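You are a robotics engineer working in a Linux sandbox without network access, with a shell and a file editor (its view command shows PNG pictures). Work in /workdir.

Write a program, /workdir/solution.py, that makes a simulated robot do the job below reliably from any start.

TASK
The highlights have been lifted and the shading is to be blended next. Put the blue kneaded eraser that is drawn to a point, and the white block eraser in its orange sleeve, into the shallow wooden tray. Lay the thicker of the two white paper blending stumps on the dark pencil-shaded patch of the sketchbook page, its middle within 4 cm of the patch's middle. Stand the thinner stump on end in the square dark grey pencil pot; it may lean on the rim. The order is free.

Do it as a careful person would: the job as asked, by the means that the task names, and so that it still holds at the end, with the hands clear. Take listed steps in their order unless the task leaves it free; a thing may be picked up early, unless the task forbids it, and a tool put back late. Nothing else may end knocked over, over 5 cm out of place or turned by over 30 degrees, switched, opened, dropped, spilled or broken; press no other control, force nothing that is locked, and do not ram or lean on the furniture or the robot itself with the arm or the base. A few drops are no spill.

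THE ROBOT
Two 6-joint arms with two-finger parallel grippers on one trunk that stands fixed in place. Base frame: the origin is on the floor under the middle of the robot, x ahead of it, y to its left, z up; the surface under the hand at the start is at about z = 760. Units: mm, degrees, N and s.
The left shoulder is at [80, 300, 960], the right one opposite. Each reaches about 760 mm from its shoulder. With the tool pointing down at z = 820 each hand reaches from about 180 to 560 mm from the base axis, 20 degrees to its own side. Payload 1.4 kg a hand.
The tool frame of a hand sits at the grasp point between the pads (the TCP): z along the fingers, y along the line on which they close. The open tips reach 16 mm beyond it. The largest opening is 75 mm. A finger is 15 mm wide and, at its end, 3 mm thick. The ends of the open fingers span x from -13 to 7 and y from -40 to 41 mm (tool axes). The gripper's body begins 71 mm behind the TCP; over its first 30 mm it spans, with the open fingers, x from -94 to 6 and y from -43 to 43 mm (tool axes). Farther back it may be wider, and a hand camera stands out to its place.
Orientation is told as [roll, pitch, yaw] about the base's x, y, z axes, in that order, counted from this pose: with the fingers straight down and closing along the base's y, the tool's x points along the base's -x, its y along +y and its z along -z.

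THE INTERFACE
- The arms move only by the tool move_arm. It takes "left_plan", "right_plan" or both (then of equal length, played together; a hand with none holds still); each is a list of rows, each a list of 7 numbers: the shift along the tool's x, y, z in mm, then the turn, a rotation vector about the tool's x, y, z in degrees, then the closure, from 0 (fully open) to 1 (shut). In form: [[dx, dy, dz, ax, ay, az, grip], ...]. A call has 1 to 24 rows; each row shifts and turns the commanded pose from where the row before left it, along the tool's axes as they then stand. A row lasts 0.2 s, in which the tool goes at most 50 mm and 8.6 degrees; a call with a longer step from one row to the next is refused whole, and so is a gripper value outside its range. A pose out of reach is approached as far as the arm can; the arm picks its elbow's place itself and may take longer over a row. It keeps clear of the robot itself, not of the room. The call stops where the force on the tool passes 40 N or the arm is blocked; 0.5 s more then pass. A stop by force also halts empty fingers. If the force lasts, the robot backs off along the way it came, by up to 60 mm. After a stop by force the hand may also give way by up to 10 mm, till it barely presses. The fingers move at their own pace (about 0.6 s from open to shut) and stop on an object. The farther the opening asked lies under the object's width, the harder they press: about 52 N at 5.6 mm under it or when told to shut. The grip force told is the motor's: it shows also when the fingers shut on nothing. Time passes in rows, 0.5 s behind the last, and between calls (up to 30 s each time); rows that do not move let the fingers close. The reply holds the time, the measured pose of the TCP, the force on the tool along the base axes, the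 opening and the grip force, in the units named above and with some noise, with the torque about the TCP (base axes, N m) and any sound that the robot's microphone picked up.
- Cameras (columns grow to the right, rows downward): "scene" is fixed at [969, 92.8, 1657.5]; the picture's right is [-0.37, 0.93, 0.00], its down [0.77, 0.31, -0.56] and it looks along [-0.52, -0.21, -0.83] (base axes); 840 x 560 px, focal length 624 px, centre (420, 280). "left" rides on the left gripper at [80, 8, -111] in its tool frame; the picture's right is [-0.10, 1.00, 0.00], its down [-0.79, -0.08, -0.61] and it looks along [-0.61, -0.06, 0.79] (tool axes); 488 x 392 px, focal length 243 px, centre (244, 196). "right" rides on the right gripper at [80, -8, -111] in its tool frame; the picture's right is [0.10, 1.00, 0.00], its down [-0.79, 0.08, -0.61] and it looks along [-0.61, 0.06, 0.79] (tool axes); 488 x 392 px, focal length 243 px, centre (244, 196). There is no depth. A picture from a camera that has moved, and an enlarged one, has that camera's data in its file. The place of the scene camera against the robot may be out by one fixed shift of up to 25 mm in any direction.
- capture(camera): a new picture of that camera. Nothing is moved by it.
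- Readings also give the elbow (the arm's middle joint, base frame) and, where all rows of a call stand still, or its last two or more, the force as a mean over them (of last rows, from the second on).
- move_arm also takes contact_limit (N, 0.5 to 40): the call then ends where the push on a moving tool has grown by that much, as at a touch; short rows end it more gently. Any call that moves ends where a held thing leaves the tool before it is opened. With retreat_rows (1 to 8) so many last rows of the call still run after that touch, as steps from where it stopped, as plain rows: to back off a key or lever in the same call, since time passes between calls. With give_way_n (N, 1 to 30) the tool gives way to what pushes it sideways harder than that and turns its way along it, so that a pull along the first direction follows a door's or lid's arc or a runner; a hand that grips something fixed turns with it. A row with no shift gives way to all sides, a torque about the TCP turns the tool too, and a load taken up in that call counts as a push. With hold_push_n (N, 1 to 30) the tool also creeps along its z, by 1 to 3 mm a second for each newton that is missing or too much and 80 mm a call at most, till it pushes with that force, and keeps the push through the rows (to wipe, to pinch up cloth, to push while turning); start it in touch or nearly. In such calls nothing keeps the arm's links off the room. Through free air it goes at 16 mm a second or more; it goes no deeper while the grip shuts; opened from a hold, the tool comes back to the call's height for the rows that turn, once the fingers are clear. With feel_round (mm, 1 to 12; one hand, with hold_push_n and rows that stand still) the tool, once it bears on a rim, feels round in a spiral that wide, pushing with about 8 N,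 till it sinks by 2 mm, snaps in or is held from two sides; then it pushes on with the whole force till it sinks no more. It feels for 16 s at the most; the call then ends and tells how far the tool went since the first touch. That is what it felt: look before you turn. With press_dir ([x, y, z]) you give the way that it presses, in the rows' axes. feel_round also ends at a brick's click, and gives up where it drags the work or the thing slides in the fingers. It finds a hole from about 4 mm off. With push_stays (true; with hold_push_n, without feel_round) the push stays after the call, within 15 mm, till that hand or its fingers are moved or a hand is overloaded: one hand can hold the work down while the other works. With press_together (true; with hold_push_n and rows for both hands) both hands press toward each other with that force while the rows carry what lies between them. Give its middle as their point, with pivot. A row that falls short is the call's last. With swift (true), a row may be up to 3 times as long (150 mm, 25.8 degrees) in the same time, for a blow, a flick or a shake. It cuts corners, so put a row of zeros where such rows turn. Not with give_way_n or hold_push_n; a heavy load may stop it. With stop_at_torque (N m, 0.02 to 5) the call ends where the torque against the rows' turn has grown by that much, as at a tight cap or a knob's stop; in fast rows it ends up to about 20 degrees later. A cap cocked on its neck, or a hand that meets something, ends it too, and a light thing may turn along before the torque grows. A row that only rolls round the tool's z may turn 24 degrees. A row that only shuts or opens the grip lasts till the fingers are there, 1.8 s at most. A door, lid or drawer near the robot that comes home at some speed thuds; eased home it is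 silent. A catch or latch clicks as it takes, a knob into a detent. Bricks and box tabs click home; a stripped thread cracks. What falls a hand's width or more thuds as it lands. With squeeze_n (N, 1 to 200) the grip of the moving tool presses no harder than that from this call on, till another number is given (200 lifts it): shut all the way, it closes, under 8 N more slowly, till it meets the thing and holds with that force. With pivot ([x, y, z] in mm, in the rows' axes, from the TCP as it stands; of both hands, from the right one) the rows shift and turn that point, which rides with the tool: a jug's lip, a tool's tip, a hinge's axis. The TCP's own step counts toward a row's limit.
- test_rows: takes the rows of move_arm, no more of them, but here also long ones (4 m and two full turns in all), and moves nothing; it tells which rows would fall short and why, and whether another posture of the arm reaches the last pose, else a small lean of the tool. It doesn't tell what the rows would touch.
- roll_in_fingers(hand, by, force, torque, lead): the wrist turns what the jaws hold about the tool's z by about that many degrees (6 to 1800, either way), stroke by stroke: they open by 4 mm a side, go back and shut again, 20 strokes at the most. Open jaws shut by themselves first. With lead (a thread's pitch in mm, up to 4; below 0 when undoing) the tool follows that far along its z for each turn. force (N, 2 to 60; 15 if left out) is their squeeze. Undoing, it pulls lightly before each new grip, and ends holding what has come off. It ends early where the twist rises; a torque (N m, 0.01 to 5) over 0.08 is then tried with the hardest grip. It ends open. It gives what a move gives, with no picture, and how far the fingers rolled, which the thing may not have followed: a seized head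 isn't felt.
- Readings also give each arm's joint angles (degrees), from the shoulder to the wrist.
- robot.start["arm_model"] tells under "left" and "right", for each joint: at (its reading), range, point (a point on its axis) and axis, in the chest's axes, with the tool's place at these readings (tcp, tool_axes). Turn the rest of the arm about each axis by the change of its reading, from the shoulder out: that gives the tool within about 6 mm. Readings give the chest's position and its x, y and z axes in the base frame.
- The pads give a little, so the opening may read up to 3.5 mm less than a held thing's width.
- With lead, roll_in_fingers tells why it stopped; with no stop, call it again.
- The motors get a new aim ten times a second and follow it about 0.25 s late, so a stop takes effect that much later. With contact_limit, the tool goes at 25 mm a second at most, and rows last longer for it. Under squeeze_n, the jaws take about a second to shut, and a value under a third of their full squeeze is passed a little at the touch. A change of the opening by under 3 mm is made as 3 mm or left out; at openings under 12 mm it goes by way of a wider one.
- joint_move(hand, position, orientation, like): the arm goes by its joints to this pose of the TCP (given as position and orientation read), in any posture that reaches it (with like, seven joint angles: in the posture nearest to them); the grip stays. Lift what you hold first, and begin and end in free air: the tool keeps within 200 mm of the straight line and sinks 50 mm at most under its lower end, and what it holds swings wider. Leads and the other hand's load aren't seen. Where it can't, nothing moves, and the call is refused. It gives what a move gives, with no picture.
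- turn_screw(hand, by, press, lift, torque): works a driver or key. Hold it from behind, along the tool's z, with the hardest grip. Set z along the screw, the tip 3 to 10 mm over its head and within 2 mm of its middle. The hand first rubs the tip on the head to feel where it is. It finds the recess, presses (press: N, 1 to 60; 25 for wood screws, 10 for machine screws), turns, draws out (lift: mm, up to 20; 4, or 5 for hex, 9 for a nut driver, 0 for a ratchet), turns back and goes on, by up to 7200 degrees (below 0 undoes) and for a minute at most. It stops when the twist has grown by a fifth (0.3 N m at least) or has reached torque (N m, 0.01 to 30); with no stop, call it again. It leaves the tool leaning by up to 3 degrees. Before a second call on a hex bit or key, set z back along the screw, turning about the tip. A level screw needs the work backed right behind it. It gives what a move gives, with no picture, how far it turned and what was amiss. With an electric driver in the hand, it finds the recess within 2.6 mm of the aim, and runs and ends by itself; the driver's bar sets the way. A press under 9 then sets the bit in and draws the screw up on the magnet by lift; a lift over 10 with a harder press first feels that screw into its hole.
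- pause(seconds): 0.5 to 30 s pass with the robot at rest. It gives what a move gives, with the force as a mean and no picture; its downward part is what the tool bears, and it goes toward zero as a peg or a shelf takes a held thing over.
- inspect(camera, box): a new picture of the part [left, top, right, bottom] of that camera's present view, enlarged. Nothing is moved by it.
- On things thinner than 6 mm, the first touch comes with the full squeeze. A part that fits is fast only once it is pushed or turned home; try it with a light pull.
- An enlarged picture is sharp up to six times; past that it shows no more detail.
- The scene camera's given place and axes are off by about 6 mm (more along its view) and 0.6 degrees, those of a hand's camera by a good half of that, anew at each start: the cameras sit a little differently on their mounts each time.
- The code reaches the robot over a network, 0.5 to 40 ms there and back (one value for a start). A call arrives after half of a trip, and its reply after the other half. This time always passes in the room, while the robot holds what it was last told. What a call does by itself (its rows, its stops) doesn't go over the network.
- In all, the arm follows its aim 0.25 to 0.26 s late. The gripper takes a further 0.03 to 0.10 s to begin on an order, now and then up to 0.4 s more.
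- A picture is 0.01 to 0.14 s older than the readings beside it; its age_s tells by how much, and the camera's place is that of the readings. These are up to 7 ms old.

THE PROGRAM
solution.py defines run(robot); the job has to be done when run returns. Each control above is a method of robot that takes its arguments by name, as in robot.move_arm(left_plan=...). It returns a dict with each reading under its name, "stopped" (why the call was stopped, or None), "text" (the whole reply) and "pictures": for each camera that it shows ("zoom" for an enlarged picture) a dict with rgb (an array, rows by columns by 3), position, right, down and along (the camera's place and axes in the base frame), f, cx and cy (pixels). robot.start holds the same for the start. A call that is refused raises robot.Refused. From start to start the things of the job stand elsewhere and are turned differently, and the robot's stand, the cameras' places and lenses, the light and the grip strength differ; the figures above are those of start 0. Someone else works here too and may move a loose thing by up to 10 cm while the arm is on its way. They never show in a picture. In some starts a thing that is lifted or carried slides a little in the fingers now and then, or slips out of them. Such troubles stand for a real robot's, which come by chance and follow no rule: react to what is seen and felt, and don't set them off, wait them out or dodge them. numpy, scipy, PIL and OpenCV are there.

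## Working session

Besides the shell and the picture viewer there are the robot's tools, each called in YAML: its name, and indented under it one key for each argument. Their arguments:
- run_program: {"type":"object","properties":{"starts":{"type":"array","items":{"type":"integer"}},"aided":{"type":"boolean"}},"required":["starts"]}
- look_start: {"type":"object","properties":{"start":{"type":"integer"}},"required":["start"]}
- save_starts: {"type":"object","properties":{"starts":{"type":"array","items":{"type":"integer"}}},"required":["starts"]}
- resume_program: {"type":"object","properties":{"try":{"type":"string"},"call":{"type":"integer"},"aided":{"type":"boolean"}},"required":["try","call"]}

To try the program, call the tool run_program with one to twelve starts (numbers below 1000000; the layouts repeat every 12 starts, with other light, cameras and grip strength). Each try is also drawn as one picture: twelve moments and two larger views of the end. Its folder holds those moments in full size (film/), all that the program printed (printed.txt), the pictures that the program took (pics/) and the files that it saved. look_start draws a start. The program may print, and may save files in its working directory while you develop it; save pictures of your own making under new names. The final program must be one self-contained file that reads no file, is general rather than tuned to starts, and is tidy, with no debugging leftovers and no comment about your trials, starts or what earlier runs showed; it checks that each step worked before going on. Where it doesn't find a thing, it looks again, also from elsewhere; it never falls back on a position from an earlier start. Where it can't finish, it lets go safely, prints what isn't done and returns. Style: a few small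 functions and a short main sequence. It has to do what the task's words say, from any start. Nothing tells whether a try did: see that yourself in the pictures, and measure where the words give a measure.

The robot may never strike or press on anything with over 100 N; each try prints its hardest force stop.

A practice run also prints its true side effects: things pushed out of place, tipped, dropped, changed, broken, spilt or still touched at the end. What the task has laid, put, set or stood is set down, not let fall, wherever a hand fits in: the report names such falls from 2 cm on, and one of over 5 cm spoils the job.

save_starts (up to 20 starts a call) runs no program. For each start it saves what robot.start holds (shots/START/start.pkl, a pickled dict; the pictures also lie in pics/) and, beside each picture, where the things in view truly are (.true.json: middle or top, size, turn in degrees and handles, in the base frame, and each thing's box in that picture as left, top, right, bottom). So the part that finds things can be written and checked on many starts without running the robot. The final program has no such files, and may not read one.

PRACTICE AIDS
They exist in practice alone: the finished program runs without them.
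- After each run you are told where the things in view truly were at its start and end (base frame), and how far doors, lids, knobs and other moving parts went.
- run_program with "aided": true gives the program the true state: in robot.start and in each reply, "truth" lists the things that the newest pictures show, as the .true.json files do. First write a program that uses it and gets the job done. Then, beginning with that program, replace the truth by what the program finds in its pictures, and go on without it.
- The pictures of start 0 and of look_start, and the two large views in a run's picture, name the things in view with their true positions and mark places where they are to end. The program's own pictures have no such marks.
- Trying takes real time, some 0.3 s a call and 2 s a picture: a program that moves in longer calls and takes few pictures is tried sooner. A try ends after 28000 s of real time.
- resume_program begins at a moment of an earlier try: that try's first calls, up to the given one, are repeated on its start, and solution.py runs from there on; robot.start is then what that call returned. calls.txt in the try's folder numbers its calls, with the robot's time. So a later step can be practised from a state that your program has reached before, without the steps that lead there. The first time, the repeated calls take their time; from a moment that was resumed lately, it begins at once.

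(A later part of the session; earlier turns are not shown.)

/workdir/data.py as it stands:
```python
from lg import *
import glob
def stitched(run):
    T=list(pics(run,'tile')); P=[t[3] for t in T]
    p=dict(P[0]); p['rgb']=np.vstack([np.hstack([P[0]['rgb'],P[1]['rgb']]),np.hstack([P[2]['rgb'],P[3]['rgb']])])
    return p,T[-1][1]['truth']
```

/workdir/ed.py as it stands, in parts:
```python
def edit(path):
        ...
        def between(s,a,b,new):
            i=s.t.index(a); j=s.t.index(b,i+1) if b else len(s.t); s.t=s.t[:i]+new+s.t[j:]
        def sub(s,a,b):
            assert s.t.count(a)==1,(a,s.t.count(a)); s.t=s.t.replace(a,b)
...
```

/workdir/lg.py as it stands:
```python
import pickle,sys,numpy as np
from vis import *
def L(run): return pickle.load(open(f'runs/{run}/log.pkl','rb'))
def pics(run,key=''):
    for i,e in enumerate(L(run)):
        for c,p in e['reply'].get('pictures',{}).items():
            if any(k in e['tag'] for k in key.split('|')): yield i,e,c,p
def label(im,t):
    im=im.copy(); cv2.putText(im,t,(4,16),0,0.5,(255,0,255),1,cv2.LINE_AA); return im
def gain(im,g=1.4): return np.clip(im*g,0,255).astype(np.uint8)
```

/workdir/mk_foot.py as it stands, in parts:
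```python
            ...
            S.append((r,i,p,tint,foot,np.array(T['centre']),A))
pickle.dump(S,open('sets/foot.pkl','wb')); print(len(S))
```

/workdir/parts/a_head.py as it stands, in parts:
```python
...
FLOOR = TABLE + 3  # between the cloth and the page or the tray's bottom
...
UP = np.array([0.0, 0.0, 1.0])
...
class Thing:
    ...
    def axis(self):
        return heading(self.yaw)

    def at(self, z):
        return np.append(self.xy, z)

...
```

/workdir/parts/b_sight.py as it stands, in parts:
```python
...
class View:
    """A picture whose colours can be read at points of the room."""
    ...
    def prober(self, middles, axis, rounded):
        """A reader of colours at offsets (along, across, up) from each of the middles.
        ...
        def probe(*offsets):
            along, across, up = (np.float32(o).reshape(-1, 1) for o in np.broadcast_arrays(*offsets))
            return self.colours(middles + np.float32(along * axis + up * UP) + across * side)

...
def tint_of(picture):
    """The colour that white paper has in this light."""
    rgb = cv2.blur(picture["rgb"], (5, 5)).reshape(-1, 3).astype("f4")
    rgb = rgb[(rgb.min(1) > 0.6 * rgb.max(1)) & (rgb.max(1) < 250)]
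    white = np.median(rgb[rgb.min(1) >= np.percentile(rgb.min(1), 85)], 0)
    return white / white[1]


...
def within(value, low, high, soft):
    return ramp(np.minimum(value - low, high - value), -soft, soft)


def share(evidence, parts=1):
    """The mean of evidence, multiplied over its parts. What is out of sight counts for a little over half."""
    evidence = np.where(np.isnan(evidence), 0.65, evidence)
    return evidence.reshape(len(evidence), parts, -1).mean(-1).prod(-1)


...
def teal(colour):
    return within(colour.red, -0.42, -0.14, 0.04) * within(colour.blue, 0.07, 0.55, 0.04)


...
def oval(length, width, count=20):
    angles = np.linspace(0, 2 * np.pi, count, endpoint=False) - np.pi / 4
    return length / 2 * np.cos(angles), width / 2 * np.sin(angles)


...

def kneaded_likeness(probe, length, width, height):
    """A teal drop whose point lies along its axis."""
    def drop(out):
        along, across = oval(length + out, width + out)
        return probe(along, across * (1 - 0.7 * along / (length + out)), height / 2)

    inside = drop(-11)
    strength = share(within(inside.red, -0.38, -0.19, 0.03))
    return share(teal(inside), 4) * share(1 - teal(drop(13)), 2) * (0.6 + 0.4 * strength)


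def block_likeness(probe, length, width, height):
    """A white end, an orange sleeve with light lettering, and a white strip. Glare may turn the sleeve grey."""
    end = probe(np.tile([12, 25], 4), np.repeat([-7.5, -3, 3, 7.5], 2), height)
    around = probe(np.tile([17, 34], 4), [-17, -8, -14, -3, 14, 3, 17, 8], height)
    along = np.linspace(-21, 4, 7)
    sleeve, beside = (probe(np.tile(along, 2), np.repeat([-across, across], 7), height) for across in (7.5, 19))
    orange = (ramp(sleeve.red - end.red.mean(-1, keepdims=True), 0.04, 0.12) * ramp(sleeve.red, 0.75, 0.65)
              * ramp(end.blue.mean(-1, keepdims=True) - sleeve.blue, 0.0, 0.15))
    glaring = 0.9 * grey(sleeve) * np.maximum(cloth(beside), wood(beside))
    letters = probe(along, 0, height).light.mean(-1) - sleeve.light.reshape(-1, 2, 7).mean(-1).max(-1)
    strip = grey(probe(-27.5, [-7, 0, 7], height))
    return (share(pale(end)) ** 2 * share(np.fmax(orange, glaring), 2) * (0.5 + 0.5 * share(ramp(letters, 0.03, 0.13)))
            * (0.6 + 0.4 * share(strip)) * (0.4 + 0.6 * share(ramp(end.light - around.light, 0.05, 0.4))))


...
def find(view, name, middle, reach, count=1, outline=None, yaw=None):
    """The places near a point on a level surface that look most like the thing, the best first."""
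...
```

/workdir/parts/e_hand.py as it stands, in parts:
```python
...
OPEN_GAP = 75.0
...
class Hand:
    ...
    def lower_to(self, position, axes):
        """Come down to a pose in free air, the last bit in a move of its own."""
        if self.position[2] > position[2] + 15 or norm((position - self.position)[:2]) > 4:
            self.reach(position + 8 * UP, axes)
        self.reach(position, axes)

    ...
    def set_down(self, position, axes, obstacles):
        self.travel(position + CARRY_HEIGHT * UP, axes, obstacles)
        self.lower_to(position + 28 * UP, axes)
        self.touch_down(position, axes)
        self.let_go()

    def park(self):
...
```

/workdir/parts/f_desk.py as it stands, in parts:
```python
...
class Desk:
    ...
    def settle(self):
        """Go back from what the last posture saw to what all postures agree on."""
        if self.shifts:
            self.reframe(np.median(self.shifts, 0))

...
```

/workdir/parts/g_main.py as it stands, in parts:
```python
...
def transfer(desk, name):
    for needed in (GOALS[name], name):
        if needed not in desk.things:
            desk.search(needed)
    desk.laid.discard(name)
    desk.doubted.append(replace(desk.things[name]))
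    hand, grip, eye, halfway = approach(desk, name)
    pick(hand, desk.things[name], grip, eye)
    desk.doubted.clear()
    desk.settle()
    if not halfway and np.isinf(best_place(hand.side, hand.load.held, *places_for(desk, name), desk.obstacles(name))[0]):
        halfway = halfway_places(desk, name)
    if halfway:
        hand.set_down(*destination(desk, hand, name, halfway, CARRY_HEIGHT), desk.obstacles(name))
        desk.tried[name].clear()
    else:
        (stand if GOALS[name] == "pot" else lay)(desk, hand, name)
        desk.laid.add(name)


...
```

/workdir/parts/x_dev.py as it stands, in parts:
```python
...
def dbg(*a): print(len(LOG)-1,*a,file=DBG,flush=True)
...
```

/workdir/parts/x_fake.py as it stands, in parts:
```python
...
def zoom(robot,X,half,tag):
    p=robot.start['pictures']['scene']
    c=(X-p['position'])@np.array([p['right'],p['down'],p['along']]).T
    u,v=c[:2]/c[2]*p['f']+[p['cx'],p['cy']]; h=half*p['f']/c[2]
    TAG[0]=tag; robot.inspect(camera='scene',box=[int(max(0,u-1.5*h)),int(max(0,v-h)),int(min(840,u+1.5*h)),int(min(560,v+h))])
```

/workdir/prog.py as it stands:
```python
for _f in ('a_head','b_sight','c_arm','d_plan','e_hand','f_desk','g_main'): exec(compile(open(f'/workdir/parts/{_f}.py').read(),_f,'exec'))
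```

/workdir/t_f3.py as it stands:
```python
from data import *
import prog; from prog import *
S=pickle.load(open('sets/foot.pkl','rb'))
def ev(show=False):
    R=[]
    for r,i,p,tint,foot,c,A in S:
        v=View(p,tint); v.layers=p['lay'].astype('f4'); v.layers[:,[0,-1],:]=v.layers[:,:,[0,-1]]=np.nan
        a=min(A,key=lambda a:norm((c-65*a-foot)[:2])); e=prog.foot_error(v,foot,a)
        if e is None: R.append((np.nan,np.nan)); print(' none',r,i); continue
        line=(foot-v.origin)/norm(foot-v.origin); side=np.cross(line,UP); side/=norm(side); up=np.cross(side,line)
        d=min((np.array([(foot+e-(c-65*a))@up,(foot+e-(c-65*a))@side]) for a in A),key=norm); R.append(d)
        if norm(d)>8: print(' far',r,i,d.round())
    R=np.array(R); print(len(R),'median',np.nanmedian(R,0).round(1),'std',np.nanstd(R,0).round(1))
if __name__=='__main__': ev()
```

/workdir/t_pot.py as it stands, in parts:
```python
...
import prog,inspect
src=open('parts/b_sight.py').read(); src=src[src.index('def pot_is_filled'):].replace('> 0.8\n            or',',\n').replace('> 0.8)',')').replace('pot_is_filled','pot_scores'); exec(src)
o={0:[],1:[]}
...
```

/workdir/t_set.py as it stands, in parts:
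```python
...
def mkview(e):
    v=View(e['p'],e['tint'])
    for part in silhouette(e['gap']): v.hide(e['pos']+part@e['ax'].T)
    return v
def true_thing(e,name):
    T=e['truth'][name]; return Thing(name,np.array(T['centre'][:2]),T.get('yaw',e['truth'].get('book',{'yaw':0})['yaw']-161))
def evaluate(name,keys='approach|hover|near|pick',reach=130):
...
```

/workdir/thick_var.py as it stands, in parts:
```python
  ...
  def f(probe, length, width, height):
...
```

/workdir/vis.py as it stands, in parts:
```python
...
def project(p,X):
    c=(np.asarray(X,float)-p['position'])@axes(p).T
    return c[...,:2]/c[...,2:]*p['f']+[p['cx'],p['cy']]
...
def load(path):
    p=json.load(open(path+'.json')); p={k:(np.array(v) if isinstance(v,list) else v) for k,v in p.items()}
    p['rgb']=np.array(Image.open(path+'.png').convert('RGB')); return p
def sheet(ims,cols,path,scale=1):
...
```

run_program:
  starts: [2002]
  aided: true

```text
start 2002: the program ran to its end; ended at 298 s after 204 calls; force stops 0; side effects: none; picture: runs/028_start2002/film.png
truly, at the start (base frame, mm): pointed kneaded eraser middle [384.0, -95.0, 772.0]; wooden tool tray middle [436.0, 92.0, 769.0], turned 1.0 degrees; white block eraser middle [392.0, 249.0, 766.0], turned 127.0 degrees; thick blending stump middle [460.0, -220.0, 771.0], turned -180.0 degrees; sketchbook middle [499.0, -214.0, 763.0], turned 179.0 degrees; thin blending stump middle [471.0, 248.0, 764.0], turned 66.0 degrees; pencil pot middle [683.0, 173.0, 809.0], turned -69.0 degrees; pencil shaving middle [315.0, -373.0, 761.0], turned -180.0 degrees; phone volume key middle [477.0, -138.0, 771.0], slid to -0.0 (shut 0.0, open 1.0); thin paper sheet middle [555.0, -210.0, 765.0], its own corners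 [[709.0, -4.0, 764.0], [432.0, 15.0, 765.0], [401.0, -422.0, 765.0], [680.0, -414.0, 765.0]], 100% lying open; mobile phone middle [516.0, -99.0, 771.0], turned 179.0 degrees; plain wooden pencil middle [724.0, -339.0, 763.0], turned 85.0 degrees; sketchbook cover middle [482.0, -644.0, 763.0], turned to 0.0 degrees (shut 180.0, open 0.0)
truly, at the end (base frame, mm): pointed kneaded eraser middle [397.0, 91.0, 772.0]; wooden tool tray middle [436.0, 91.0, 769.0], turned 1.0 degrees; white block eraser middle [467.0, 87.0, 770.0], turned 166.0 degrees; thick blending stump middle [385.0, -101.0, 771.0], turned -94.0 degrees; sketchbook middle [499.0, -214.0, 763.0], turned 179.0 degrees; thin blending stump middle [720.0, 157.0, 827.0], turned -13.0 degrees; pencil pot middle [685.0, 172.0, 809.0], turned -67.0 degrees; sketchbook cover middle [482.0, -644.0, 763.0], turned to -0.0 degrees (shut 180.0, open 0.0)
truly, parts that move: phone volume key slides from 0 (shut) to 1 (open) mm: -0 at the start, -0 to -0 on the way, -0 at the end; sketchbook cover turns from 180 (shut) to 0 (open) degrees: 0 at the start, 0 to 0 on the way, -0 at the end; plain ear cup turns from 0 (shut) to 95 (open) degrees: 0 at the start, 0 to 0 on the way, 0 at the end; keyed ear cup turns from 0 (shut) to 95 (open) degrees: 0 at the start, 0 to 0 on the way, 0 at the end; phone power key slides from 0 (shut) to 1 (open) mm: -0 at the start, -0 to -0 on the way, -0 at the end
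The kneaded eraser is at the tray.
The block eraser is at the tray.
The thick stump is at the patch.
The thin stump is at the pot.
```

```bash
cd /workdir && ls runs/027_start2002/pics | grep png | sed -n 1,48p | tr '\n' ' '; cat runs/027_start2002/pics/040_right.json | head -c 600; echo; sed -n 20,100p runs/027_start2002/calls.txt | awk '{printf "%s:%s%s ", $1,$2,substr($4,1,1)}'; grep -v "sight survey" runs/028_start2002/dbg.txt | head -12 | cut -c1-220
```

```text
000_left.png 000_right.png 000_scene.png 004_zoom.png 005_zoom.png 006_zoom.png 007_zoom.png 011_right.png 016_right.png 020_right.png 023_right.png 040_right.png 067_zoom.png 068_zoom.png 069_zoom.png 070_zoom.png 074_left.png 079_left.png 082_left.png 085_left.png 101_left.png 121_zoom.png 122_zoom.png 123_zoom.png 124_zoom.png 127_left.png 129_left.png 131_left.png 136_right.png 138_right.png 144_left.png 148_zoom.png 149_zoom.png 150_zoom.png 151_zoom.png 154_left.png 156_left.png 158_left.png 161_zoom.png 162_zoom.png 163_zoom.png 164_zoom.png 167_left.png 169_left.png 171_left.png 174_zoom.png 175_zoom.png 176_zoom.png {"position": [494.8, 87.2, 946.5], "right": [-0.1691, -0.9856, -0.0101], "down": [-0.7845, 0.1284, 0.6066], "along": [-0.5966, 0.1105, -0.7948], "f": 243.4, "cx": 244.0, "cy": 196.0, "age_s": 0.037}
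20:44.1m 21:45.4m 22:46.7m 23:48.2m 24:49.4m 25:50.2m 26:50.9m 27:54.1m 28:55.4m 29:57.4m 30:62.7m 31:65.1m 32:65.1c 33:67.2m 34:69.6m 35:75.0m 36:77.1m 37:78.1m 38:78.8m 39:79.6m 40:80.3m 41:81.1m 42:81.8m 43:82.6m 44:83.3m 45:84.1m 46:84.8m 47:85.5m 48:86.9m 49:88.4m 50:91.7m 51:97.0m 52:98.2m 53:98.2i 54:98.3i 55:98.3i 56:98.4i 57:114.7m 58:117.3m 59:117.3c 60:120.4m 61:121.7m 62:122.6m 63:122.6c 64:123.8m 65:124.5m 66:124.6c 67:125.6m 68:126.5m 69:126.5c 70:127.3m 71:128.1m 72:128.8m 73:129.6m 74:130.3m 75:131.1m 76:131.8m 77:134.9m 78:136.3m 79:138.2m 80:143.7m 81:146.0m 82:146.1c 83:148.5m 84:149.4m 85:150.4m 86:151.1m 87:151.9m 88:152.6m 89:153.3m 90:154.1m 91:155.4m 92:156.7m 93:158.0m 94:159.6m 95:161.1m 96:164.2m 97:169.6m 98:170.6m 99:170.6i 100:170.6i 6 survey [0. 0.] [] tray 1.00 (-2,-7,-0)|patch 1.00 [ 372. -107.] 86|pot 0.95 (3,-9,2)|knead 1.00 (7,1,0)|block 1.00 (-3,7,-2)|thick 0.91 (8,2,0)|thin  1.00 (-7,3,-0)
6 plan kneaded eraser right 0 0 0 0 
9  recog knead 1.00 (-14,-8,0) 0.0
13  sight pick knead 1.00 (-13,-10,0)
16  sight pick knead 1.00 (-9,-9,0)
19  sight pick knead 1.00 (-10,-6,0)
27  touch [-0.  0.  3.] 49.8
30  gap 20.1
33  recog tray 0.61 (-6,27,3) 0.0
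42  touch [ 1.  0. 11.] 15.2
51 survey [ 6. 25.] ['knead'] tray 1.00 (5,19,-1)|patch 1.00 [379. -81.] 86|pot 0.94 (-18,5,2)|knead 1.00 (7,-22,0)|block 1.00 (13,-13,-1)|thick 0.91 (0,-25,-0)|thin  1.00 (18,8,-0)
51 plan block eraser left 10 0 0 0 
```

```bash
cd /workdir && cat > upics.py <<'E'
from data import *
from prog import *
import json
def pic(run,name):
    p=json.load(open(f'runs/{run}/pics/{name}.json')); p['rgb']=cv2.imread(f'runs/{run}/pics/{name}.png')[...,::-1].copy(); return p
def over(run,first):
    R=[pic(run,f'{first+k:03d}_zoom') for k in range(4)]
    return dict(R[0],rgb=np.vstack([np.hstack([R[0]['rgb'],R[1]['rgb']]),np.hstack([R[2]['rgb'],R[3]['rgb']])]))
def crop(p,c,r=100,s=2):
    u=np.clip(project(p,np.array(c,float)).astype(int),r,np.array(p['rgb'].shape[1::-1])-r)
    return cv2.resize(p['rgb'][u[1]-r:u[1]+r,u[0]-r:u[0]+r],None,fx=s,fy=s)
E
python - <<'E'
from upics import *
r='027_start2002'
ims=[gain(pic(r,n)['rgb'][:392,44:444],1.3) for n in ('040_right','101_left','180_left','190_left')]+[gain(crop(over(r,k),[436,92,765]),1.6) for k in (67,121,174)]
z=sorted(int(f.split('/')[-1][:3]) for f in glob.glob(f'runs/{r}/pics/*zoom.png'))[::4]; print(z)
ims.append(gain(crop(over(r,z[-1]),[436,92,765]),1.6))
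sheet([cv2.resize(i,(400,400)) for i in ims],4,'v/a.png')
tint=tint_of(pic(r,'000_scene'))
for k in z[1:]:
    v=View(over(r,k),tint); print(k,[(t.xy.round(),round(t.yaw),round(float(t.score),2)) for t in find(v,'kneaded eraser',np.array([420,50,FLOOR]),200,2)])
E
```

```text
[4, 67, 121, 148, 161, 174, 228, 275, 303, 311, 340, 376, 414, 451, 488, 526]
67 [(array([381., -98.]), 16, 1.0), (array([352., -48.]), 248, 0.0)]
121 [(array([380.,  89.]), 10, 0.25), (array([ 342., -148.]), -14, 0.0)]
148 [(array([379.,  89.]), 7, 0.22), (array([ 344., -144.]), 78, 0.0)]
161 [(array([380.,  89.]), 10, 0.24), (array([ 342., -148.]), -14, 0.0)]
174 [(array([380.,  89.]), 7, 0.22), (array([ 342., -148.]), -14, 0.0)]
228 [(array([399., 106.]), 2, 1.0), (array([ 342., -148.]), -14, 0.0)]
275 [(array([399., 106.]), 1, 1.0), (array([ 349., -150.]), 251, 0.0)]
303 [(array([399., 106.]), 1, 1.0), (array([ 342., -148.]), -14, 0.0)]
311 [(array([398., 106.]), 181, 1.0), (array([ 349., -150.]), 251, 0.0)]
340 [(array([398., 106.]), 181, 1.0), (array([ 342., -148.]), -14, 0.0)]
376 [(array([398., 104.]), 169, 1.0), (array([ 342., -148.]), -14, 0.0)]
414 [(array([403., 108.]), 342, 0.98), (array([ 342., -148.]), -14, 0.0)]
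451 [(array([402., 104.]), 327, 1.0), (array([ 342., -148.]), -14, 0.0)]
488 [(array([402., 105.]), 326, 1.0), (array([ 342., -148.]), -14, 0.0)]
526 [(array([401., 107.]), 149, 1.0), (array([ 342., -148.]), -14, 0.0)]
```

View /workdir/v/a.png

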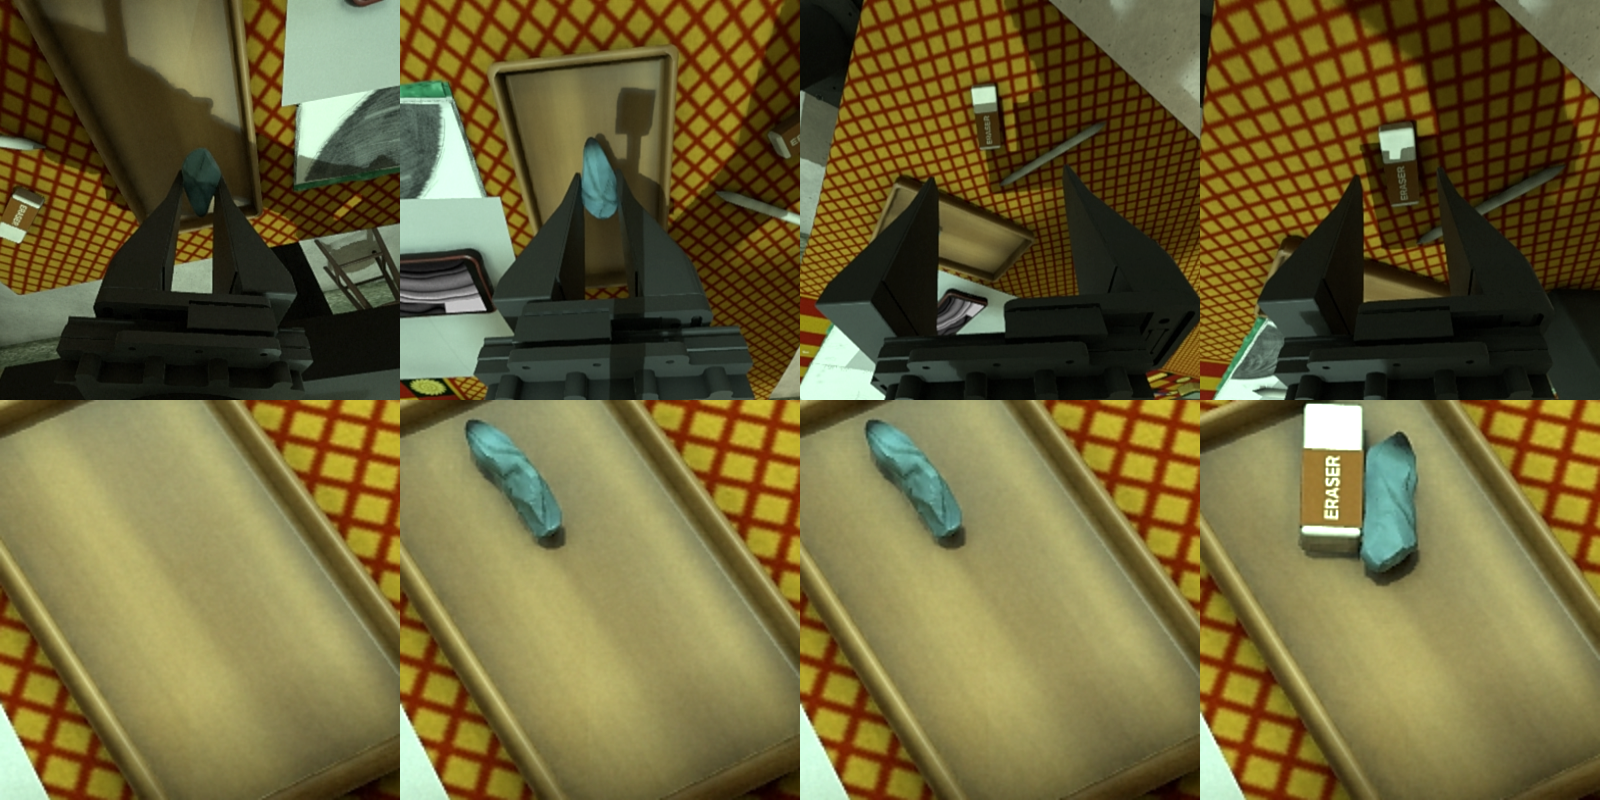

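```bash
cd /workdir && cat > t_kn2.py <<'E'
from data import *
for f in sorted(glob.glob('runs/01[5-9]*/dbg.txt')+glob.glob('runs/0[2-9]*/dbg.txt')):
    r=f.split('/')[1]
    if len(sys.argv)>1 and r<sys.argv[1]: continue
    if not glob.glob(f'runs/{r}/log.pkl'): continue
    LL=L(r); o=[]; g0=None; F=[]
    for i,l in enumerate(LL):
        if l['call']=='move_arm' and l['tag'].endswith('kneaded eraser'):
            side='left' if 'left_plan' in l['args'] else 'right'; rep=l['reply']
            if l['args'][side+'_plan'][0][6]==1.0:
                g=rep[side+'_finger_gap']; F.append(rep[side+'_grip_force'])
                if g0 is None or abs(g-g0)>0.9: o.append('%.1f@%s'%(g,'/'.join(l['tag'].split('/')[3:5])[:14]))
                g0=g
            else: g0=None
    if len(o)>2 or len(sys.argv)>1: print(r[4:],np.percentile(F,[10,50,100]).round(1),*o)
E
python t_kn2.py
```

```text
start40 [0.4 1.  3.7] 21.1@shut/set_gap 20.1@travel/follow 15.5@set_down/touch
start52 [0.6 0.9 3.3] 21.6@shut/set_gap 17.5@rise/reach 13.9@set_down/touch
start51 [0.1 0.8 1.6] 15.7@shut/set_gap 0.0@rise/reach 21.7@shut/set_gap 20.6@set_down/touch
start64 [ 0.4  1.  40.8] 0.3@shut/set_gap 12.9@shut/set_gap 0.0@rise/reach 26.6@shut/set_gap 0.0@rise/reach 17.4@shut/set_gap 19.9@shut/set_gap 15.7@set_down/touch 11.5@set_down/touch 9.8@set_down/touch
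start64 [0.4 1.  1.6] 13.4@shut/set_gap 0.6@travel/follow 17.1@shut/set_gap
start61 [0.3 0.8 5.3] 21.1@shut/set_gap 0.3@travel/follow 20.8@shut/set_gap 16.4@set_down/touch
start64 [ 0.5  1.  40.8] 21.6@shut/set_gap 0.0@travel/follow 35.0@shut/set_gap 14.3@shut/set_gap 20.2@shut/set_gap 14.0@set_down/touch 9.5@set_down/touch
start70 [ 0.7  1.2 41.9] 20.4@shut/set_gap 0.0@travel/follow 19.2@shut/set_gap
```

```bash
cd /workdir && python t_kn2.py 015 | awk 'NF>5' | grep -v "0\.[0-9]@" ; python - <<'E'
from data import *
for r,a,b in (('028_start2002',27,45),('026_start61',72,82)):
  LL=L(r); print(r)
  for i in range(a,b):
    l=LL[i]; rep=l['reply']
    if l['call']!='move_arm': continue
    s='right' if 'right_plan' in l['args'] else 'left'; T=l['truth']['kneaded eraser']
    print(i,l['tag'].split(':')[0].split('/')[3:5],rep[s+'_position'],rep[s+'_finger_gap'],rep[s+'_grip_force'],rep[s+'_force'][2],T['centre'],T['top_z'],l['truth']['tray']['centre'])
E
```

```text
start38 [0.6 1.  3.8] 21.3@shut/set_gap 17.8@set_down/touch
start48 [0.3 0.8 3.2] 21.1@shut/set_gap 17.6@set_down/touch
start48 [0.6 1.2 4.7] 21.1@shut/set_gap 16.6@set_down/touch
start52 [0.6 0.9 3.3] 21.6@shut/set_gap 17.5@rise/reach 13.9@set_down/touch
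start1001 [0.5 0.7 2.7] 21.3@shut/set_gap 17.6@set_down/touch
start1009 [0.6 1.  2.8] 21.2@shut/set_gap 17.5@set_down/touch
start4 [0.5 0.8 5. ] 21.2@shut/set_gap 16.9@set_down/touch
start88 [0.5 1.2 3. ] 21.4@shut/set_gap 17.9@set_down/touch
028_start2002
27 ['touch_along', 'touch_down'] [387.8, -85.9, 782.4] 49.8 0.0 1.8 [384.0, -95.0, 772.0] 782.0 [436.0, 92.0, 769.0]
28 ['shut', 'set_gap'] [387.4, -84.5, 782.3] 20.1 1.3 2.1 [386.0, -97.0, 772.0] 782.0 [436.0, 92.0, 769.0]
29 ['shut', 'set_gap'] [387.4, -84.5, 782.3] 20.1 1.3 2.2 [385.0, -97.0, 772.0] 782.0 [436.0, 92.0, 769.0]
30 ['rise', 'reach'] [385.7, -86.4, 830.0] 20.1 0.9 -2.1 [384.0, -98.0, 819.0] 828.0 [436.0, 92.0, 769.0]
31 ['travel', 'follow'] [426.8, 43.0, 836.5] 20.1 0.8 0.4 [429.0, 21.0, 821.0] 830.0 [436.0, 92.0, 769.0]
32 ['travel', 'follow'] [415.0, 101.0, 829.1] 20.1 1.0 -0.3 [420.0, 77.0, 810.0] 819.0 [436.0, 92.0, 769.0]
34 ['set_down', 'travel'] [390.7, 113.4, 821.8] 20.1 1.2 -1.4 [396.0, 89.0, 802.0] 811.0 [436.0, 92.0, 769.0]
35 ['set_down', 'lower_to'] [391.3, 115.3, 809.4] 20.1 1.0 -0.4 [397.0, 91.0, 791.0] 800.0 [436.0, 92.0, 769.0]
36 ['set_down', 'touch_down'] [392.7, 116.9, 803.5] 20.1 1.2 -0.4 [399.0, 93.0, 785.0] 794.0 [436.0, 92.0, 769.0]
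37 ['set_down', 'touch_down'] [390.9, 116.2, 797.3] 20.1 0.4 1.0 [398.0, 92.0, 779.0] 788.0 [436.0, 92.0, 769.0]
38 ['set_down', 'touch_down'] [392.3, 117.2, 792.0] 20.1 0.5 2.2 [398.0, 93.0, 774.0] 783.0 [436.0, 92.0, 769.0]
39 ['set_down', 'touch_down'] [391.8, 116.6, 789.3] 15.6 4.9 2.0 [398.0, 93.0, 772.0] 781.0 [436.0, 92.0, 769.0]
40 ['set_down', 'touch_down'] [392.4, 117.3, 788.9] 15.6 3.6 3.1 [398.0, 93.0, 772.0] 781.0 [436.0, 92.0, 769.0]
41 ['set_down', 'touch_down'] [392.4, 117.2, 788.3] 15.2 2.7 5.8 [398.0, 93.0, 772.0] 781.0 [436.0, 92.0, 769.0]
42 ['set_down', 'touch_down'] [392.6, 117.0, 789.8] 15.2 1.9 1.0 [398.0, 93.0, 772.0] 781.0 [436.0, 92.0, 769.0]
43 ['set_down', 'let_go'] [392.3, 116.3, 789.9] 23.2 0.2 2.0 [398.0, 93.0, 772.0] 781.0 [436.0, 92.0, 769.0]
44 ['set_down', 'let_go'] [392.7, 116.6, 790.4] 36.1 0.0 1.6 [398.0, 93.0, 772.0] 781.0 [436.0, 92.0, 769.0]
026_start61
72 ['set_down', 'lower_to'] [337.5, 21.8, 818.4] 20.8 0.8 -1.4 [346.0, 2.0, 802.0] 811.0 [387.0, 6.0, 769.0]
73 ['set_down', 'lower_to'] [335.6, 19.5, 803.0] 20.8 0.6 0.8 [345.0, -1.0, 788.0] 798.0 [387.0, 6.0, 769.0]
74 ['set_down', 'touch_down'] [336.9, 20.5, 797.3] 20.8 0.8 1.8 [346.0, 0.0, 783.0] 792.0 [387.0, 6.0, 769.0]
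75 ['set_down', 'touch_down'] [337.0, 20.3, 792.5] 20.8 0.4 1.5 [346.0, 0.0, 778.0] 787.0 [387.0, 6.0, 769.0]
76 ['set_down', 'touch_down'] [337.7, 20.1, 787.5] 20.8 0.5 2.1 [347.0, -1.0, 773.0] 782.0 [387.0, 6.0, 769.0]
77 ['set_down', 'touch_down'] [338.1, 20.2, 786.5] 20.8 0.9 3.1 [347.0, 0.0, 772.0] 781.0 [387.0, 6.0, 769.0]
78 ['set_down', 'touch_down'] [338.1, 20.9, 785.5] 16.4 5.3 7.1 [347.0, 0.0, 772.0] 781.0 [388.0, 5.0, 769.0]
79 ['set_down', 'touch_down'] [336.5, 23.0, 785.6] 16.1 3.1 8.7 [347.0, 0.0, 772.0] 781.0 [388.0, 5.0, 769.0]
80 ['set_down', 'touch_down'] [336.0, 22.4, 786.8] 15.9 2.9 2.6 [347.0, 0.0, 772.0] 781.0 [388.0, 5.0, 769.0]
81 ['set_down', 'let_go'] [335.9, 21.7, 786.9] 23.9 0.1 2.4 [347.0, 0.0, 772.0] 781.0 [388.0, 5.0, 769.0]
```

```bash
cd /workdir; cat > solution.py <<'E'
import numpy as np
from scipy.spatial.transform import Rotation as R
def run(robot):
    s=robot.start; A=R.from_euler('xyz',s['right_orientation'],degrees=True).as_matrix()@np.diag([-1,1,-1.])
    gap=s['right_finger_gap']
    def go(dz,c):
        r=robot.move_arm(right_plan=[[*map(float,np.array([0,0,dz])@A),0,0,0,c]]); return '%.1f/%.1f/%.1f'%(r['right_position'][2],r['right_finger_gap'],r['right_grip_force'])
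    for under in (0,1,2,None):
        c=1.0 if under is None else 1-(gap-under)/75
        print(under,*[go(-4,c) for _ in range(9)],'|',go(18,1.0),go(18,1.0))
        gap=robot.pause(seconds=0.5)['right_finger_gap']
E
```

```text
(no output)
```

resume_program:
  try: "028_start2002"
  call: 35
  aided: true

```text
start 2002: the program ran to its end; ended at 106 s after 48 calls; force stops 0; side effects: pointed eraser is still touched; picture: runs/029_start2002/film.png
truly, at the start (base frame, mm): pointed kneaded eraser middle [384.0, -95.0, 772.0]; wooden tool tray middle [436.0, 92.0, 769.0], turned 1.0 degrees; white block eraser middle [392.0, 249.0, 766.0], turned 127.0 degrees; thick blending stump middle [460.0, -220.0, 771.0], turned -180.0 degrees; sketchbook middle [499.0, -214.0, 763.0], turned 179.0 degrees; thin blending stump middle [471.0, 248.0, 764.0], turned 66.0 degrees; pencil pot middle [683.0, 173.0, 809.0], turned -69.0 degrees; pencil shaving middle [315.0, -373.0, 761.0], turned -180.0 degrees; phone volume key middle [477.0, -138.0, 771.0], slid to -0.0 (shut 0.0, open 1.0); thin paper sheet middle [555.0, -210.0, 765.0], its own corners [[709.0, -4.0, 764.0], [432.0, 15.0, 765.0], [401.0, -422.0, 765.0], [680.0, -414.0, 765.0]], 100% lying open; mobile phone middle [516.0, -99.0, 771.0], turned 179.0 degrees; plain wooden pencil middle [724.0, -339.0, 763.0], turned 85.0 degrees; sketchbook cover middle [482.0, -644.0, 763.0], turned to 0.0 degrees (shut 180.0, open 0.0)
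truly, at the end (base frame, mm): pointed kneaded eraser middle [398.0, 94.0, 795.0]; wooden tool tray middle [436.0, 92.0, 769.0], turned 1.0 degrees; white block eraser middle [392.0, 249.0, 766.0], turned 127.0 degrees; thick blending stump middle [460.0, -220.0, 771.0], turned -180.0 degrees; sketchbook middle [499.0, -214.0, 763.0], turned 179.0 degrees; thin blending stump middle [471.0, 248.0, 764.0], turned 66.0 degrees; pencil pot middle [683.0, 173.0, 809.0], turned -69.0 degrees; mobile phone middle [516.0, -99.0, 771.0], turned 179.0 degrees; thin paper sheet middle [555.0, -210.0, 765.0], its own corners [[709.0, -4.0, 764.0], [432.0, 15.0, 765.0], [401.0, -422.0, 765.0], [680.0, -414.0, 765.0]], 100% lying open; plain ear cup middle [799.0, -30.0, 801.0], turned to 0.0 degrees (shut 0.0, open 95.0)
truly, parts that move: phone volume key slides from 0 (shut) to 1 (open) mm: -0 at the start, -0 to -0 on the way, -0 at the end; sketchbook cover turns from 180 (shut) to 0 (open) degrees: 0 at the start, 0 to 0 on the way, 0 at the end; plain ear cup turns from 0 (shut) to 95 (open) degrees: 0 at the start, 0 to 0 on the way, 0 at the end; keyed ear cup turns from 0 (shut) to 95 (open) degrees: 0 at the start, 0 to 0 on the way, 0 at the end
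0 809.7/20.1/0.3 807.1/20.1/0.1 804.6/20.1/0.6 800.3/20.1/0.8 799.9/20.1/1.0 796.7/20.1/1.2 791.6/20.1/1.0 789.7/20.1/0.8 789.6/19.8/1.0 | 791.8/20.1/1.1 802.8/20.1/0.4
1 802.5/20.1/1.1 799.7/20.1/0.4 794.9/20.1/1.0 794.4/20.1/0.3 794.3/20.1/0.4 793.9/20.1/0.6 790.6/20.1/0.6 789.6/20.1/0.9 789.5/19.8/0.7 | 791.6/20.1/0.9 804.5/20.1/1.0
2 804.3/20.1/1.0 800.3/20.1/1.2 795.6/20.1/1.2 795.3/20.1/0.5 791.5/20.1/0.4 790.5/20.1/0.2 790.1/20.1/0.8 790.4/16.7/3.1 790.1/16.3/2.5 | 796.0/16.3/2.0 809.3/16.3/2.1
None 807.8/16.3/1.7 806.9/16.3/1.1 806.6/16.3/1.1 801.5/16.3/1.9 801.2/16.3/1.7 798.9/16.3/1.6 798.5/16.3/1.1 795.8/16.3/1.4 790.4/16.3/1.7 | 799.8/16.3/1.6 814.2/16.3/1.4
```

```bash
cd /workdir && sed -i 's/for under in (0,1,2,None):/for under in (0,0,0,0,0,None):/; s/go(-4,c) for _ in range(9)/go(-5,c) for _ in range(9)/; s/go(18,1.0),go(18,1.0)/go(20,c),go(20,c)/' solution.py
```

```text
(no output)
```

resume_program:
  try: "028_start2002"
  call: 35
  aided: true

```text
start 2002: the program ran to its end; ended at 129 s after 72 calls; force stops 0; side effects: pointed eraser is still touched; picture: runs/030_start2002/film.png
truly, at the start (base frame, mm): pointed kneaded eraser middle [384.0, -95.0, 772.0]; wooden tool tray middle [436.0, 92.0, 769.0], turned 1.0 degrees; white block eraser middle [392.0, 249.0, 766.0], turned 127.0 degrees; thick blending stump middle [460.0, -220.0, 771.0], turned -180.0 degrees; sketchbook middle [499.0, -214.0, 763.0], turned 179.0 degrees; thin blending stump middle [471.0, 248.0, 764.0], turned 66.0 degrees; pencil pot middle [683.0, 173.0, 809.0], turned -69.0 degrees; pencil shaving middle [315.0, -373.0, 761.0], turned -180.0 degrees; phone volume key middle [477.0, -138.0, 771.0], slid to -0.0 (shut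 0.0, open 1.0); thin paper sheet middle [555.0, -210.0, 765.0], its own corners [[709.0, -4.0, 764.0], [432.0, 15.0, 765.0], [401.0, -422.0, 765.0], [680.0, -414.0, 765.0]], 100% lying open; mobile phone middle [516.0, -99.0, 771.0], turned 179.0 degrees; plain wooden pencil middle [724.0, -339.0, 763.0], turned 85.0 degrees; sketchbook cover middle [482.0, -644.0, 763.0], turned to 0.0 degrees (shut 180.0, open 0.0)
truly, at the end (base frame, mm): pointed kneaded eraser middle [400.0, 98.0, 775.0]; wooden tool tray middle [438.0, 93.0, 769.0], turned 0.0 degrees; white block eraser middle [392.0, 249.0, 766.0], turned 127.0 degrees; thick blending stump middle [460.0, -220.0, 771.0], turned -180.0 degrees; sketchbook middle [499.0, -214.0, 763.0], turned 179.0 degrees; thin blending stump middle [471.0, 248.0, 764.0], turned 66.0 degrees; pencil pot middle [683.0, 173.0, 809.0], turned -69.0 degrees; mobile phone middle [516.0, -99.0, 771.0], turned 179.0 degrees; thin paper sheet middle [555.0, -210.0, 765.0], its own corners [[709.0, -4.0, 764.0], [432.0, 15.0, 765.0], [401.0, -422.0, 765.0], [680.0, -414.0, 765.0]], 100% lying open; plain ear cup middle [799.0, -30.0, 801.0], turned to 0.0 degrees (shut 0.0, open 95.0)
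truly, parts that move: phone volume key slides from 0 (shut) to 1 (open) mm: -0 at the start, -0 to -0 on the way, -0 at the end; sketchbook cover turns from 180 (shut) to 0 (open) degrees: 0 at the start, 0 to 0 on the way, 0 at the end; plain ear cup turns from 0 (shut) to 95 (open) degrees: 0 at the start, 0 to 0 on the way, 0 at the end
0 809.5/20.1/0.3 804.4/20.1/1.1 803.7/20.1/0.6 798.1/20.1/0.8 795.6/20.1/1.0 791.0/20.1/1.0 789.6/20.1/1.0 789.2/19.8/1.0 788.9/19.8/0.2 | 790.3/20.1/1.0 797.7/19.8/0.3
0 798.3/19.8/0.6 795.8/19.8/0.7 790.7/20.1/0.4 790.6/19.8/0.9 790.0/19.8/1.0 789.7/19.8/0.4 789.3/19.8/0.5 788.9/19.8/0.1 788.6/19.8/0.0 | 790.0/19.8/0.6 799.8/19.8/0.6
0 798.5/19.8/0.9 796.1/19.8/1.0 790.1/19.8/0.8 789.6/19.8/0.2 789.4/19.8/0.4 789.5/19.8/0.0 788.8/19.8/0.1 788.5/19.8/0.1 787.9/19.8/0.1 | 789.7/19.8/0.3 798.4/19.8/1.0
0 796.8/19.8/0.8 796.5/19.8/0.2 791.1/19.8/1.0 789.5/19.8/0.6 789.2/19.8/1.2 788.9/19.8/0.1 788.6/19.8/0.1 788.2/19.8/0.1 787.9/19.8/0.2 | 789.4/19.8/0.1 793.8/19.8/0.6
0 795.5/19.8/0.9 791.1/19.8/0.4 789.9/19.8/0.3 789.2/19.8/0.2 788.8/19.8/0.1 788.3/19.8/0.1 787.9/19.8/0.0 787.9/19.8/0.0 787.6/19.8/0.2 | 788.9/19.8/0.2 790.0/19.8/0.1
None 790.0/19.8/0.2 789.5/16.3/3.9 789.1/16.3/2.0 788.9/16.3/2.4 788.6/16.0/1.6 788.2/16.0/1.1 787.9/16.0/0.9 787.9/10.3/16.1 787.5/8.4/18.7 | 789.2/8.7/5.7 792.2/8.7/4.8
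```

```bash
cd /workdir && cat t_sc.py t_set.py | head -60; python t_sc.py knead 2>&1 | tail -5 | cut -c1-400
```

```text
# scene views (surveys) of all logs: true and false scores.  usage: t_sc.py name...
from t_set import *
import os
def build():
    os.makedirs('scenes',exist_ok=True)
    for r in sorted(x[5:] for x in glob.glob('runs/0*') if x[5:8]>='009'):
        if os.path.exists(f'scenes/{r}.pkl') or not os.path.exists(f'runs/{r}/log.pkl'): continue
        LL=L(r); o=[]; last=None
        if 'scene' not in LL[0]['reply'].get('pictures',{}): continue
        tint=tint_of(LL[0]['reply']['pictures']['scene'])
        I=[i for i,e in enumerate(LL) if e['call']=='inspect' and ('tile' in e['tag'] or 'survey' in e['tag'])][3::4]
        for i in I:
            key=[np.round(np.array(t['centre'])/8).tolist() for t in LL[i]['truth'].values()]
            if key==last or not key: continue
            last=key; R=[LL[j]['reply']['pictures']['zoom'] for j in range(i-3,i+1)]
            p=dict(R[0],rgb=np.vstack([np.hstack([R[0]['rgb'],R[1]['rgb']]),np.hstack([R[2]['rgb'],R[3]['rgb']])]))
            o.append(dict(run=r,i=i,p=p,tint=tint,truth=LL[i]['truth'],first=not o))
        pickle.dump(o,open(f'scenes/{r}.pkl','wb'))
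def scenes(first=True,since=''):
    for f in sorted(glob.glob('scenes/*')):
        if f[7:]<since: continue
        for e in pickle.load(open(f,'rb')):
            if e['first'] or not first: yield e
def sc_eval(names,first=True,since=''):
    rows={n:[] for n in names}
    for e in scenes(first,since):
        v=View(e['p'],e['tint']); ol=table_outline(v)
        for name in names:
            if name not in e['truth'] or (name!='pot' and e['truth'][name]['centre'][2]>785): continue
            t=true_thing(e,name); F=find(v,name,DESK+[0,0,3],400,4,ol)
            good=[f for f in F if norm(f.xy-t.xy)<50]; bad=[f for f in F if norm(f.xy-t.xy)>75]
            if name=='thin stump': bad=[f for f in bad if norm(f.xy-true_thing(e,'thick stump').xy)>70]
            rows[name].append((good[0].score if good else 0,bad[0].score if bad else 0,e['run'].split('start')[1]+'/'+str(e['i']),None))
    for n in names: print(n); report(rows[n])
if __name__=='__main__':
    build(); sc_eval([next(k for k in SIZES if k.startswith(n)) for n in sys.argv[1:]])
from data import *
from prog import *
def entries(name,keys):
    for f in sorted(glob.glob('sets/*')):
        for e in pickle.load(open(f,'rb')):
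            tag,n=e['tag'].split(':')
            if any(k in tag for k in keys.split('|')) and (n==name or GOALS.get(n)==name) and name in e['truth']: yield e
def mkview(e):
    v=View(e['p'],e['tint'])
    for part in silhouette(e['gap']): v.hide(e['pos']+part@e['ax'].T)
    return v
def true_thing(e,name):
    T=e['truth'][name]; return Thing(name,np.array(T['centre'][:2]),T.get('yaw',e['truth'].get('book',{'yaw':0})['yaw']-161))
def evaluate(name,keys='approach|hover|near|pick',reach=130):
    rows=[]
    for e in entries(name,keys):
        t=true_thing(e,name)
        if norm(t.xy-e['pos'][:2])>130 or e['truth'][name]['centre'][2]>785: continue
        F=find(mkview(e),name,t.at(FLOOR),reach,4)
        good=[f for f in F if (abs(t.local(f.xy))<[50,28]).all() and (name=='kneaded eraser' or abs((f.yaw-t.yaw+90)%180-90)<14)]
        bad=[f for f in F if not (abs(t.local(f.xy))<[70,28]).all()]
        rows.append((good[0].score if good else 0,bad[0].score if bad else 0,e['run'].split('start')[1]+'/'+str(e['i']),e))
    return rows
def report(rows):
kneaded eraser
49 true low: 0.87(35/6) 0.87(35/6) 0.99(21/6) 1.00(29/6) 1.00(50/6) 1.00(120/7) 1.00(121/7) 1.00(122/7) 1.00(123/7) 1.00(124/7) | med 1.0
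   false high: 0.78(24/6) 0.77(76/6) 0.73(28/6) 0.73(127/7) 0.73(47/6) 0.66(40/6) 0.66(40/6) | med 0.52
```

```bash
cd /workdir && mv sets/foot.pkl foot.pkl && sed -i "s#sets/foot.pkl#foot.pkl#" mk_foot.py t_f3.py && tail -12 t_set.py; python t_set.py knead 2>&1 | tail -3 | cut -c1-300; cat > /tmp/e.py <<'E'
from ed import edit
with edit('parts/b_sight.py') as e:
    e.between('''def kneaded_likeness''','''def block_likeness''','''def kneaded_likeness(probe, length, width, height):
    """A teal drop whose point lies along its axis. Fingers may have pressed it narrower."""
    def drop(length, width):
        along, across = oval(length, width)
        return probe(along, across * (1 - 0.7 * along / length), height / 2)

    core, inside, outside = drop(length - 11, 7), drop(length - 11, width - 11), drop(length + 13, width + 13)
    strength = share(within(core.red, -0.38, -0.19, 0.03))
    return share(teal(core), 4) * (0.6 + 0.4 * share(teal(inside))) * share(1 - teal(outside), 2) * (0.6 + 0.4 * strength)


''')
with edit('parts/e_hand.py') as e:
    e.sub('''        self.lower_to(position + 28 * UP, axes)
''','''        self.lower_to(position + 28 * UP, axes)
        if self.gap > 14:  # at the touch, shut fingers would bite into putty; narrow openings cannot be held
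            self.closure = 1 - self.gap / OPEN_GAP
''')
with edit('parts/g_main.py') as e:
    e.sub('''    desk.laid.discard(name)
    desk.doubted.append''','''    desk.doubted.append''')
    e.sub('''    desk.doubted.clear()
    desk.settle()''','''    desk.laid.discard(name)
    desk.doubted.clear()
    desk.settle()''')
E
python -c "import sys; sys.path.insert(0,'.'); exec(open('/tmp/e.py').read())"; python t_sc.py knead | tail -2; python t_set.py knead 2>&1 | tail -3 | cut -c1-300; python - <<'E'
from upics import *
r='027_start2002'; tint=tint_of(pic(r,'000_scene'))
for k in (121,148,228):
    v=View(over(r,k),tint); print(k,[(t.xy.round(),round(t.yaw),round(float(t.score),2)) for t in find(v,'kneaded eraser',np.array([420,50,FLOOR]),200,2)])
E
```

```text
        if norm(t.xy-e['pos'][:2])>130 or e['truth'][name]['centre'][2]>785: continue
        F=find(mkview(e),name,t.at(FLOOR),reach,4)
        good=[f for f in F if (abs(t.local(f.xy))<[50,28]).all() and (name=='kneaded eraser' or abs((f.yaw-t.yaw+90)%180-90)<14)]
        bad=[f for f in F if not (abs(t.local(f.xy))<[70,28]).all()]
        rows.append((good[0].score if good else 0,bad[0].score if bad else 0,e['run'].split('start')[1]+'/'+str(e['i']),e))
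    return rows
def report(rows):
    print(len(rows),'true low:',*[f'{a:.2f}({c})' for a,b,c,_ in sorted(rows,key=lambda r:r[0])[:10]],'| med',np.median([r[0] for r in rows]).round(2))
    print('   false high:',*[f'{b:.2f}({c})' for a,b,c,_ in sorted(rows,key=lambda r:-r[1])[:7]],'| med',np.median([r[1] for r in rows]).round(2))
if __name__=='__main__':
    for n in sys.argv[1:]:
        name=next(k for k in SIZES if k.startswith(n)); print(name); report(evaluate(name))
kneaded eraser
144 true low: 0.06(29/70) 0.07(23/80) 0.07(28/83) 0.08(26/70) 0.10(23/105) 0.49(26/270) 0.60(1006/13) 0.70(1006/16) 0.82(1006/9) 0.90(29/265) | med 1.0
   false high: 0.16(26/270) 0.13(38/9) 0.12(52/9) 0.11(1006/16) 0.11(51/61) 0.11(23/16) 0.10(51/54) | med 0.0
49 true low: 0.87(35/6) 0.87(35/6) 0.98(127/7) 0.98(21/6) 1.00(120/7) 1.00(121/7) 1.00(122/7) 1.00(123/7) 1.00(124/7) 1.00(125/7) | med 1.0
   false high: 0.77(76/6) 0.77(129/7) 0.76(127/7) 0.75(24/6) 0.72(49/6) 0.70(23/6) 0.68(40/6) | med 0.58
kneaded eraser
144 true low: 0.23(28/83) 0.48(1006/16) 0.61(26/270) 0.63(29/70) 0.63(23/105) 0.65(1006/13) 0.66(26/70) 0.70(23/80) 0.90(29/265) 0.90(1006/9) | med 1.0
   false high: 0.87(26/270) 0.15(1006/16) 0.12(51/54) 0.11(23/9) 0.09(22/9) 0.09(21/9) 0.09(50/8) | med 0.01
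121 [(array([380.,  89.]), 183, 0.9), (array([ 345., -153.]), 271, 0.01)]
148 [(array([381.,  89.]), 6, 0.92), (array([ 345., -153.]), 271, 0.01)]
228 [(array([400., 105.]), -3, 1.0), (array([ 346., -151.]), 261, 0.01)]
```

```bash
cd /workdir && python - <<'E'
from t_set import *
ims=[]
for a,b,c,e in evaluate('kneaded eraser'):
    if c in('1006/16','1006/13','1006/9','26/270'):
        v=mkview(e); F=find(v,'kneaded eraser',true_thing(e,'kneaded eraser').at(FLOOR),130,2); t=F[0]
        col=v.prober(t.at(FLOOR)[None],t.axis,False)(np.linspace(-16,16,7),0,8)
        print(c,e['tint'].round(2),[(f.xy.round(),round(float(f.score),2)) for f in F],e['truth']['kneaded eraser']['centre'],'\n  ',np.round(col.red,2),np.round(col.blue,2),np.round(col.light,1))
        ims.append(gain(e['p']['rgb'][:320,44:444],1.3))
sheet(ims,4,'v/a.png')
E
```

```text
26/270 [0.88 1.   0.87] [(array([325., -29.]), 0.87), (array([302., -15.]), 0.61)] [301.0, 5.0, 772.0] 
   [[-0.31 -0.31 -0.32 -0.34 -0.32 -0.32 -0.35]] [[0.25 0.37 0.39 0.4  0.37 0.39 0.41]] [[-1.  -0.1 -0.  -0.  -0.1 -0.  -0. ]]
1006/9 [0.79 1.   0.94] [(array([382., -83.]), 0.9), (array([ 362., -166.]), 0.06)] [384.0, -95.0, 772.0] 
   [[-0.34 -0.36 -0.4  -0.35 -0.36 -0.31 -0.31]] [[0.35 0.36 0.4  0.37 0.36 0.31 0.31]] [[-1.  -1.  -1.1 -0.9 -1.  -0.9 -0.9]]
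1006/13 [0.79 1.   0.94] [(array([388., -87.]), 0.65), (array([ 335., -206.]), 0.08)] [384.0, -95.0, 772.0] 
   [[-0.31 -0.33 -0.34 -0.39 -0.37 -0.42 -0.29]] [[0.32 0.31 0.34 0.41 0.39 0.44 0.24]] [[-1.  -0.9 -1.  -1.1 -1.  -1.2 -1.8]]
1006/16 [0.79 1.   0.94] [(array([389., -86.]), 0.48), (array([456., -41.]), 0.15)] [384.0, -95.0, 772.0] 
   [[-0.3  -0.39 -0.46 -0.39 -0.39 -0.33 -0.33]] [[0.32 0.4  0.45 0.42 0.37 0.33 0.3 ]] [[-1.2 -1.  -1.2 -1.1 -1.2 -1.  -1.1]]
```

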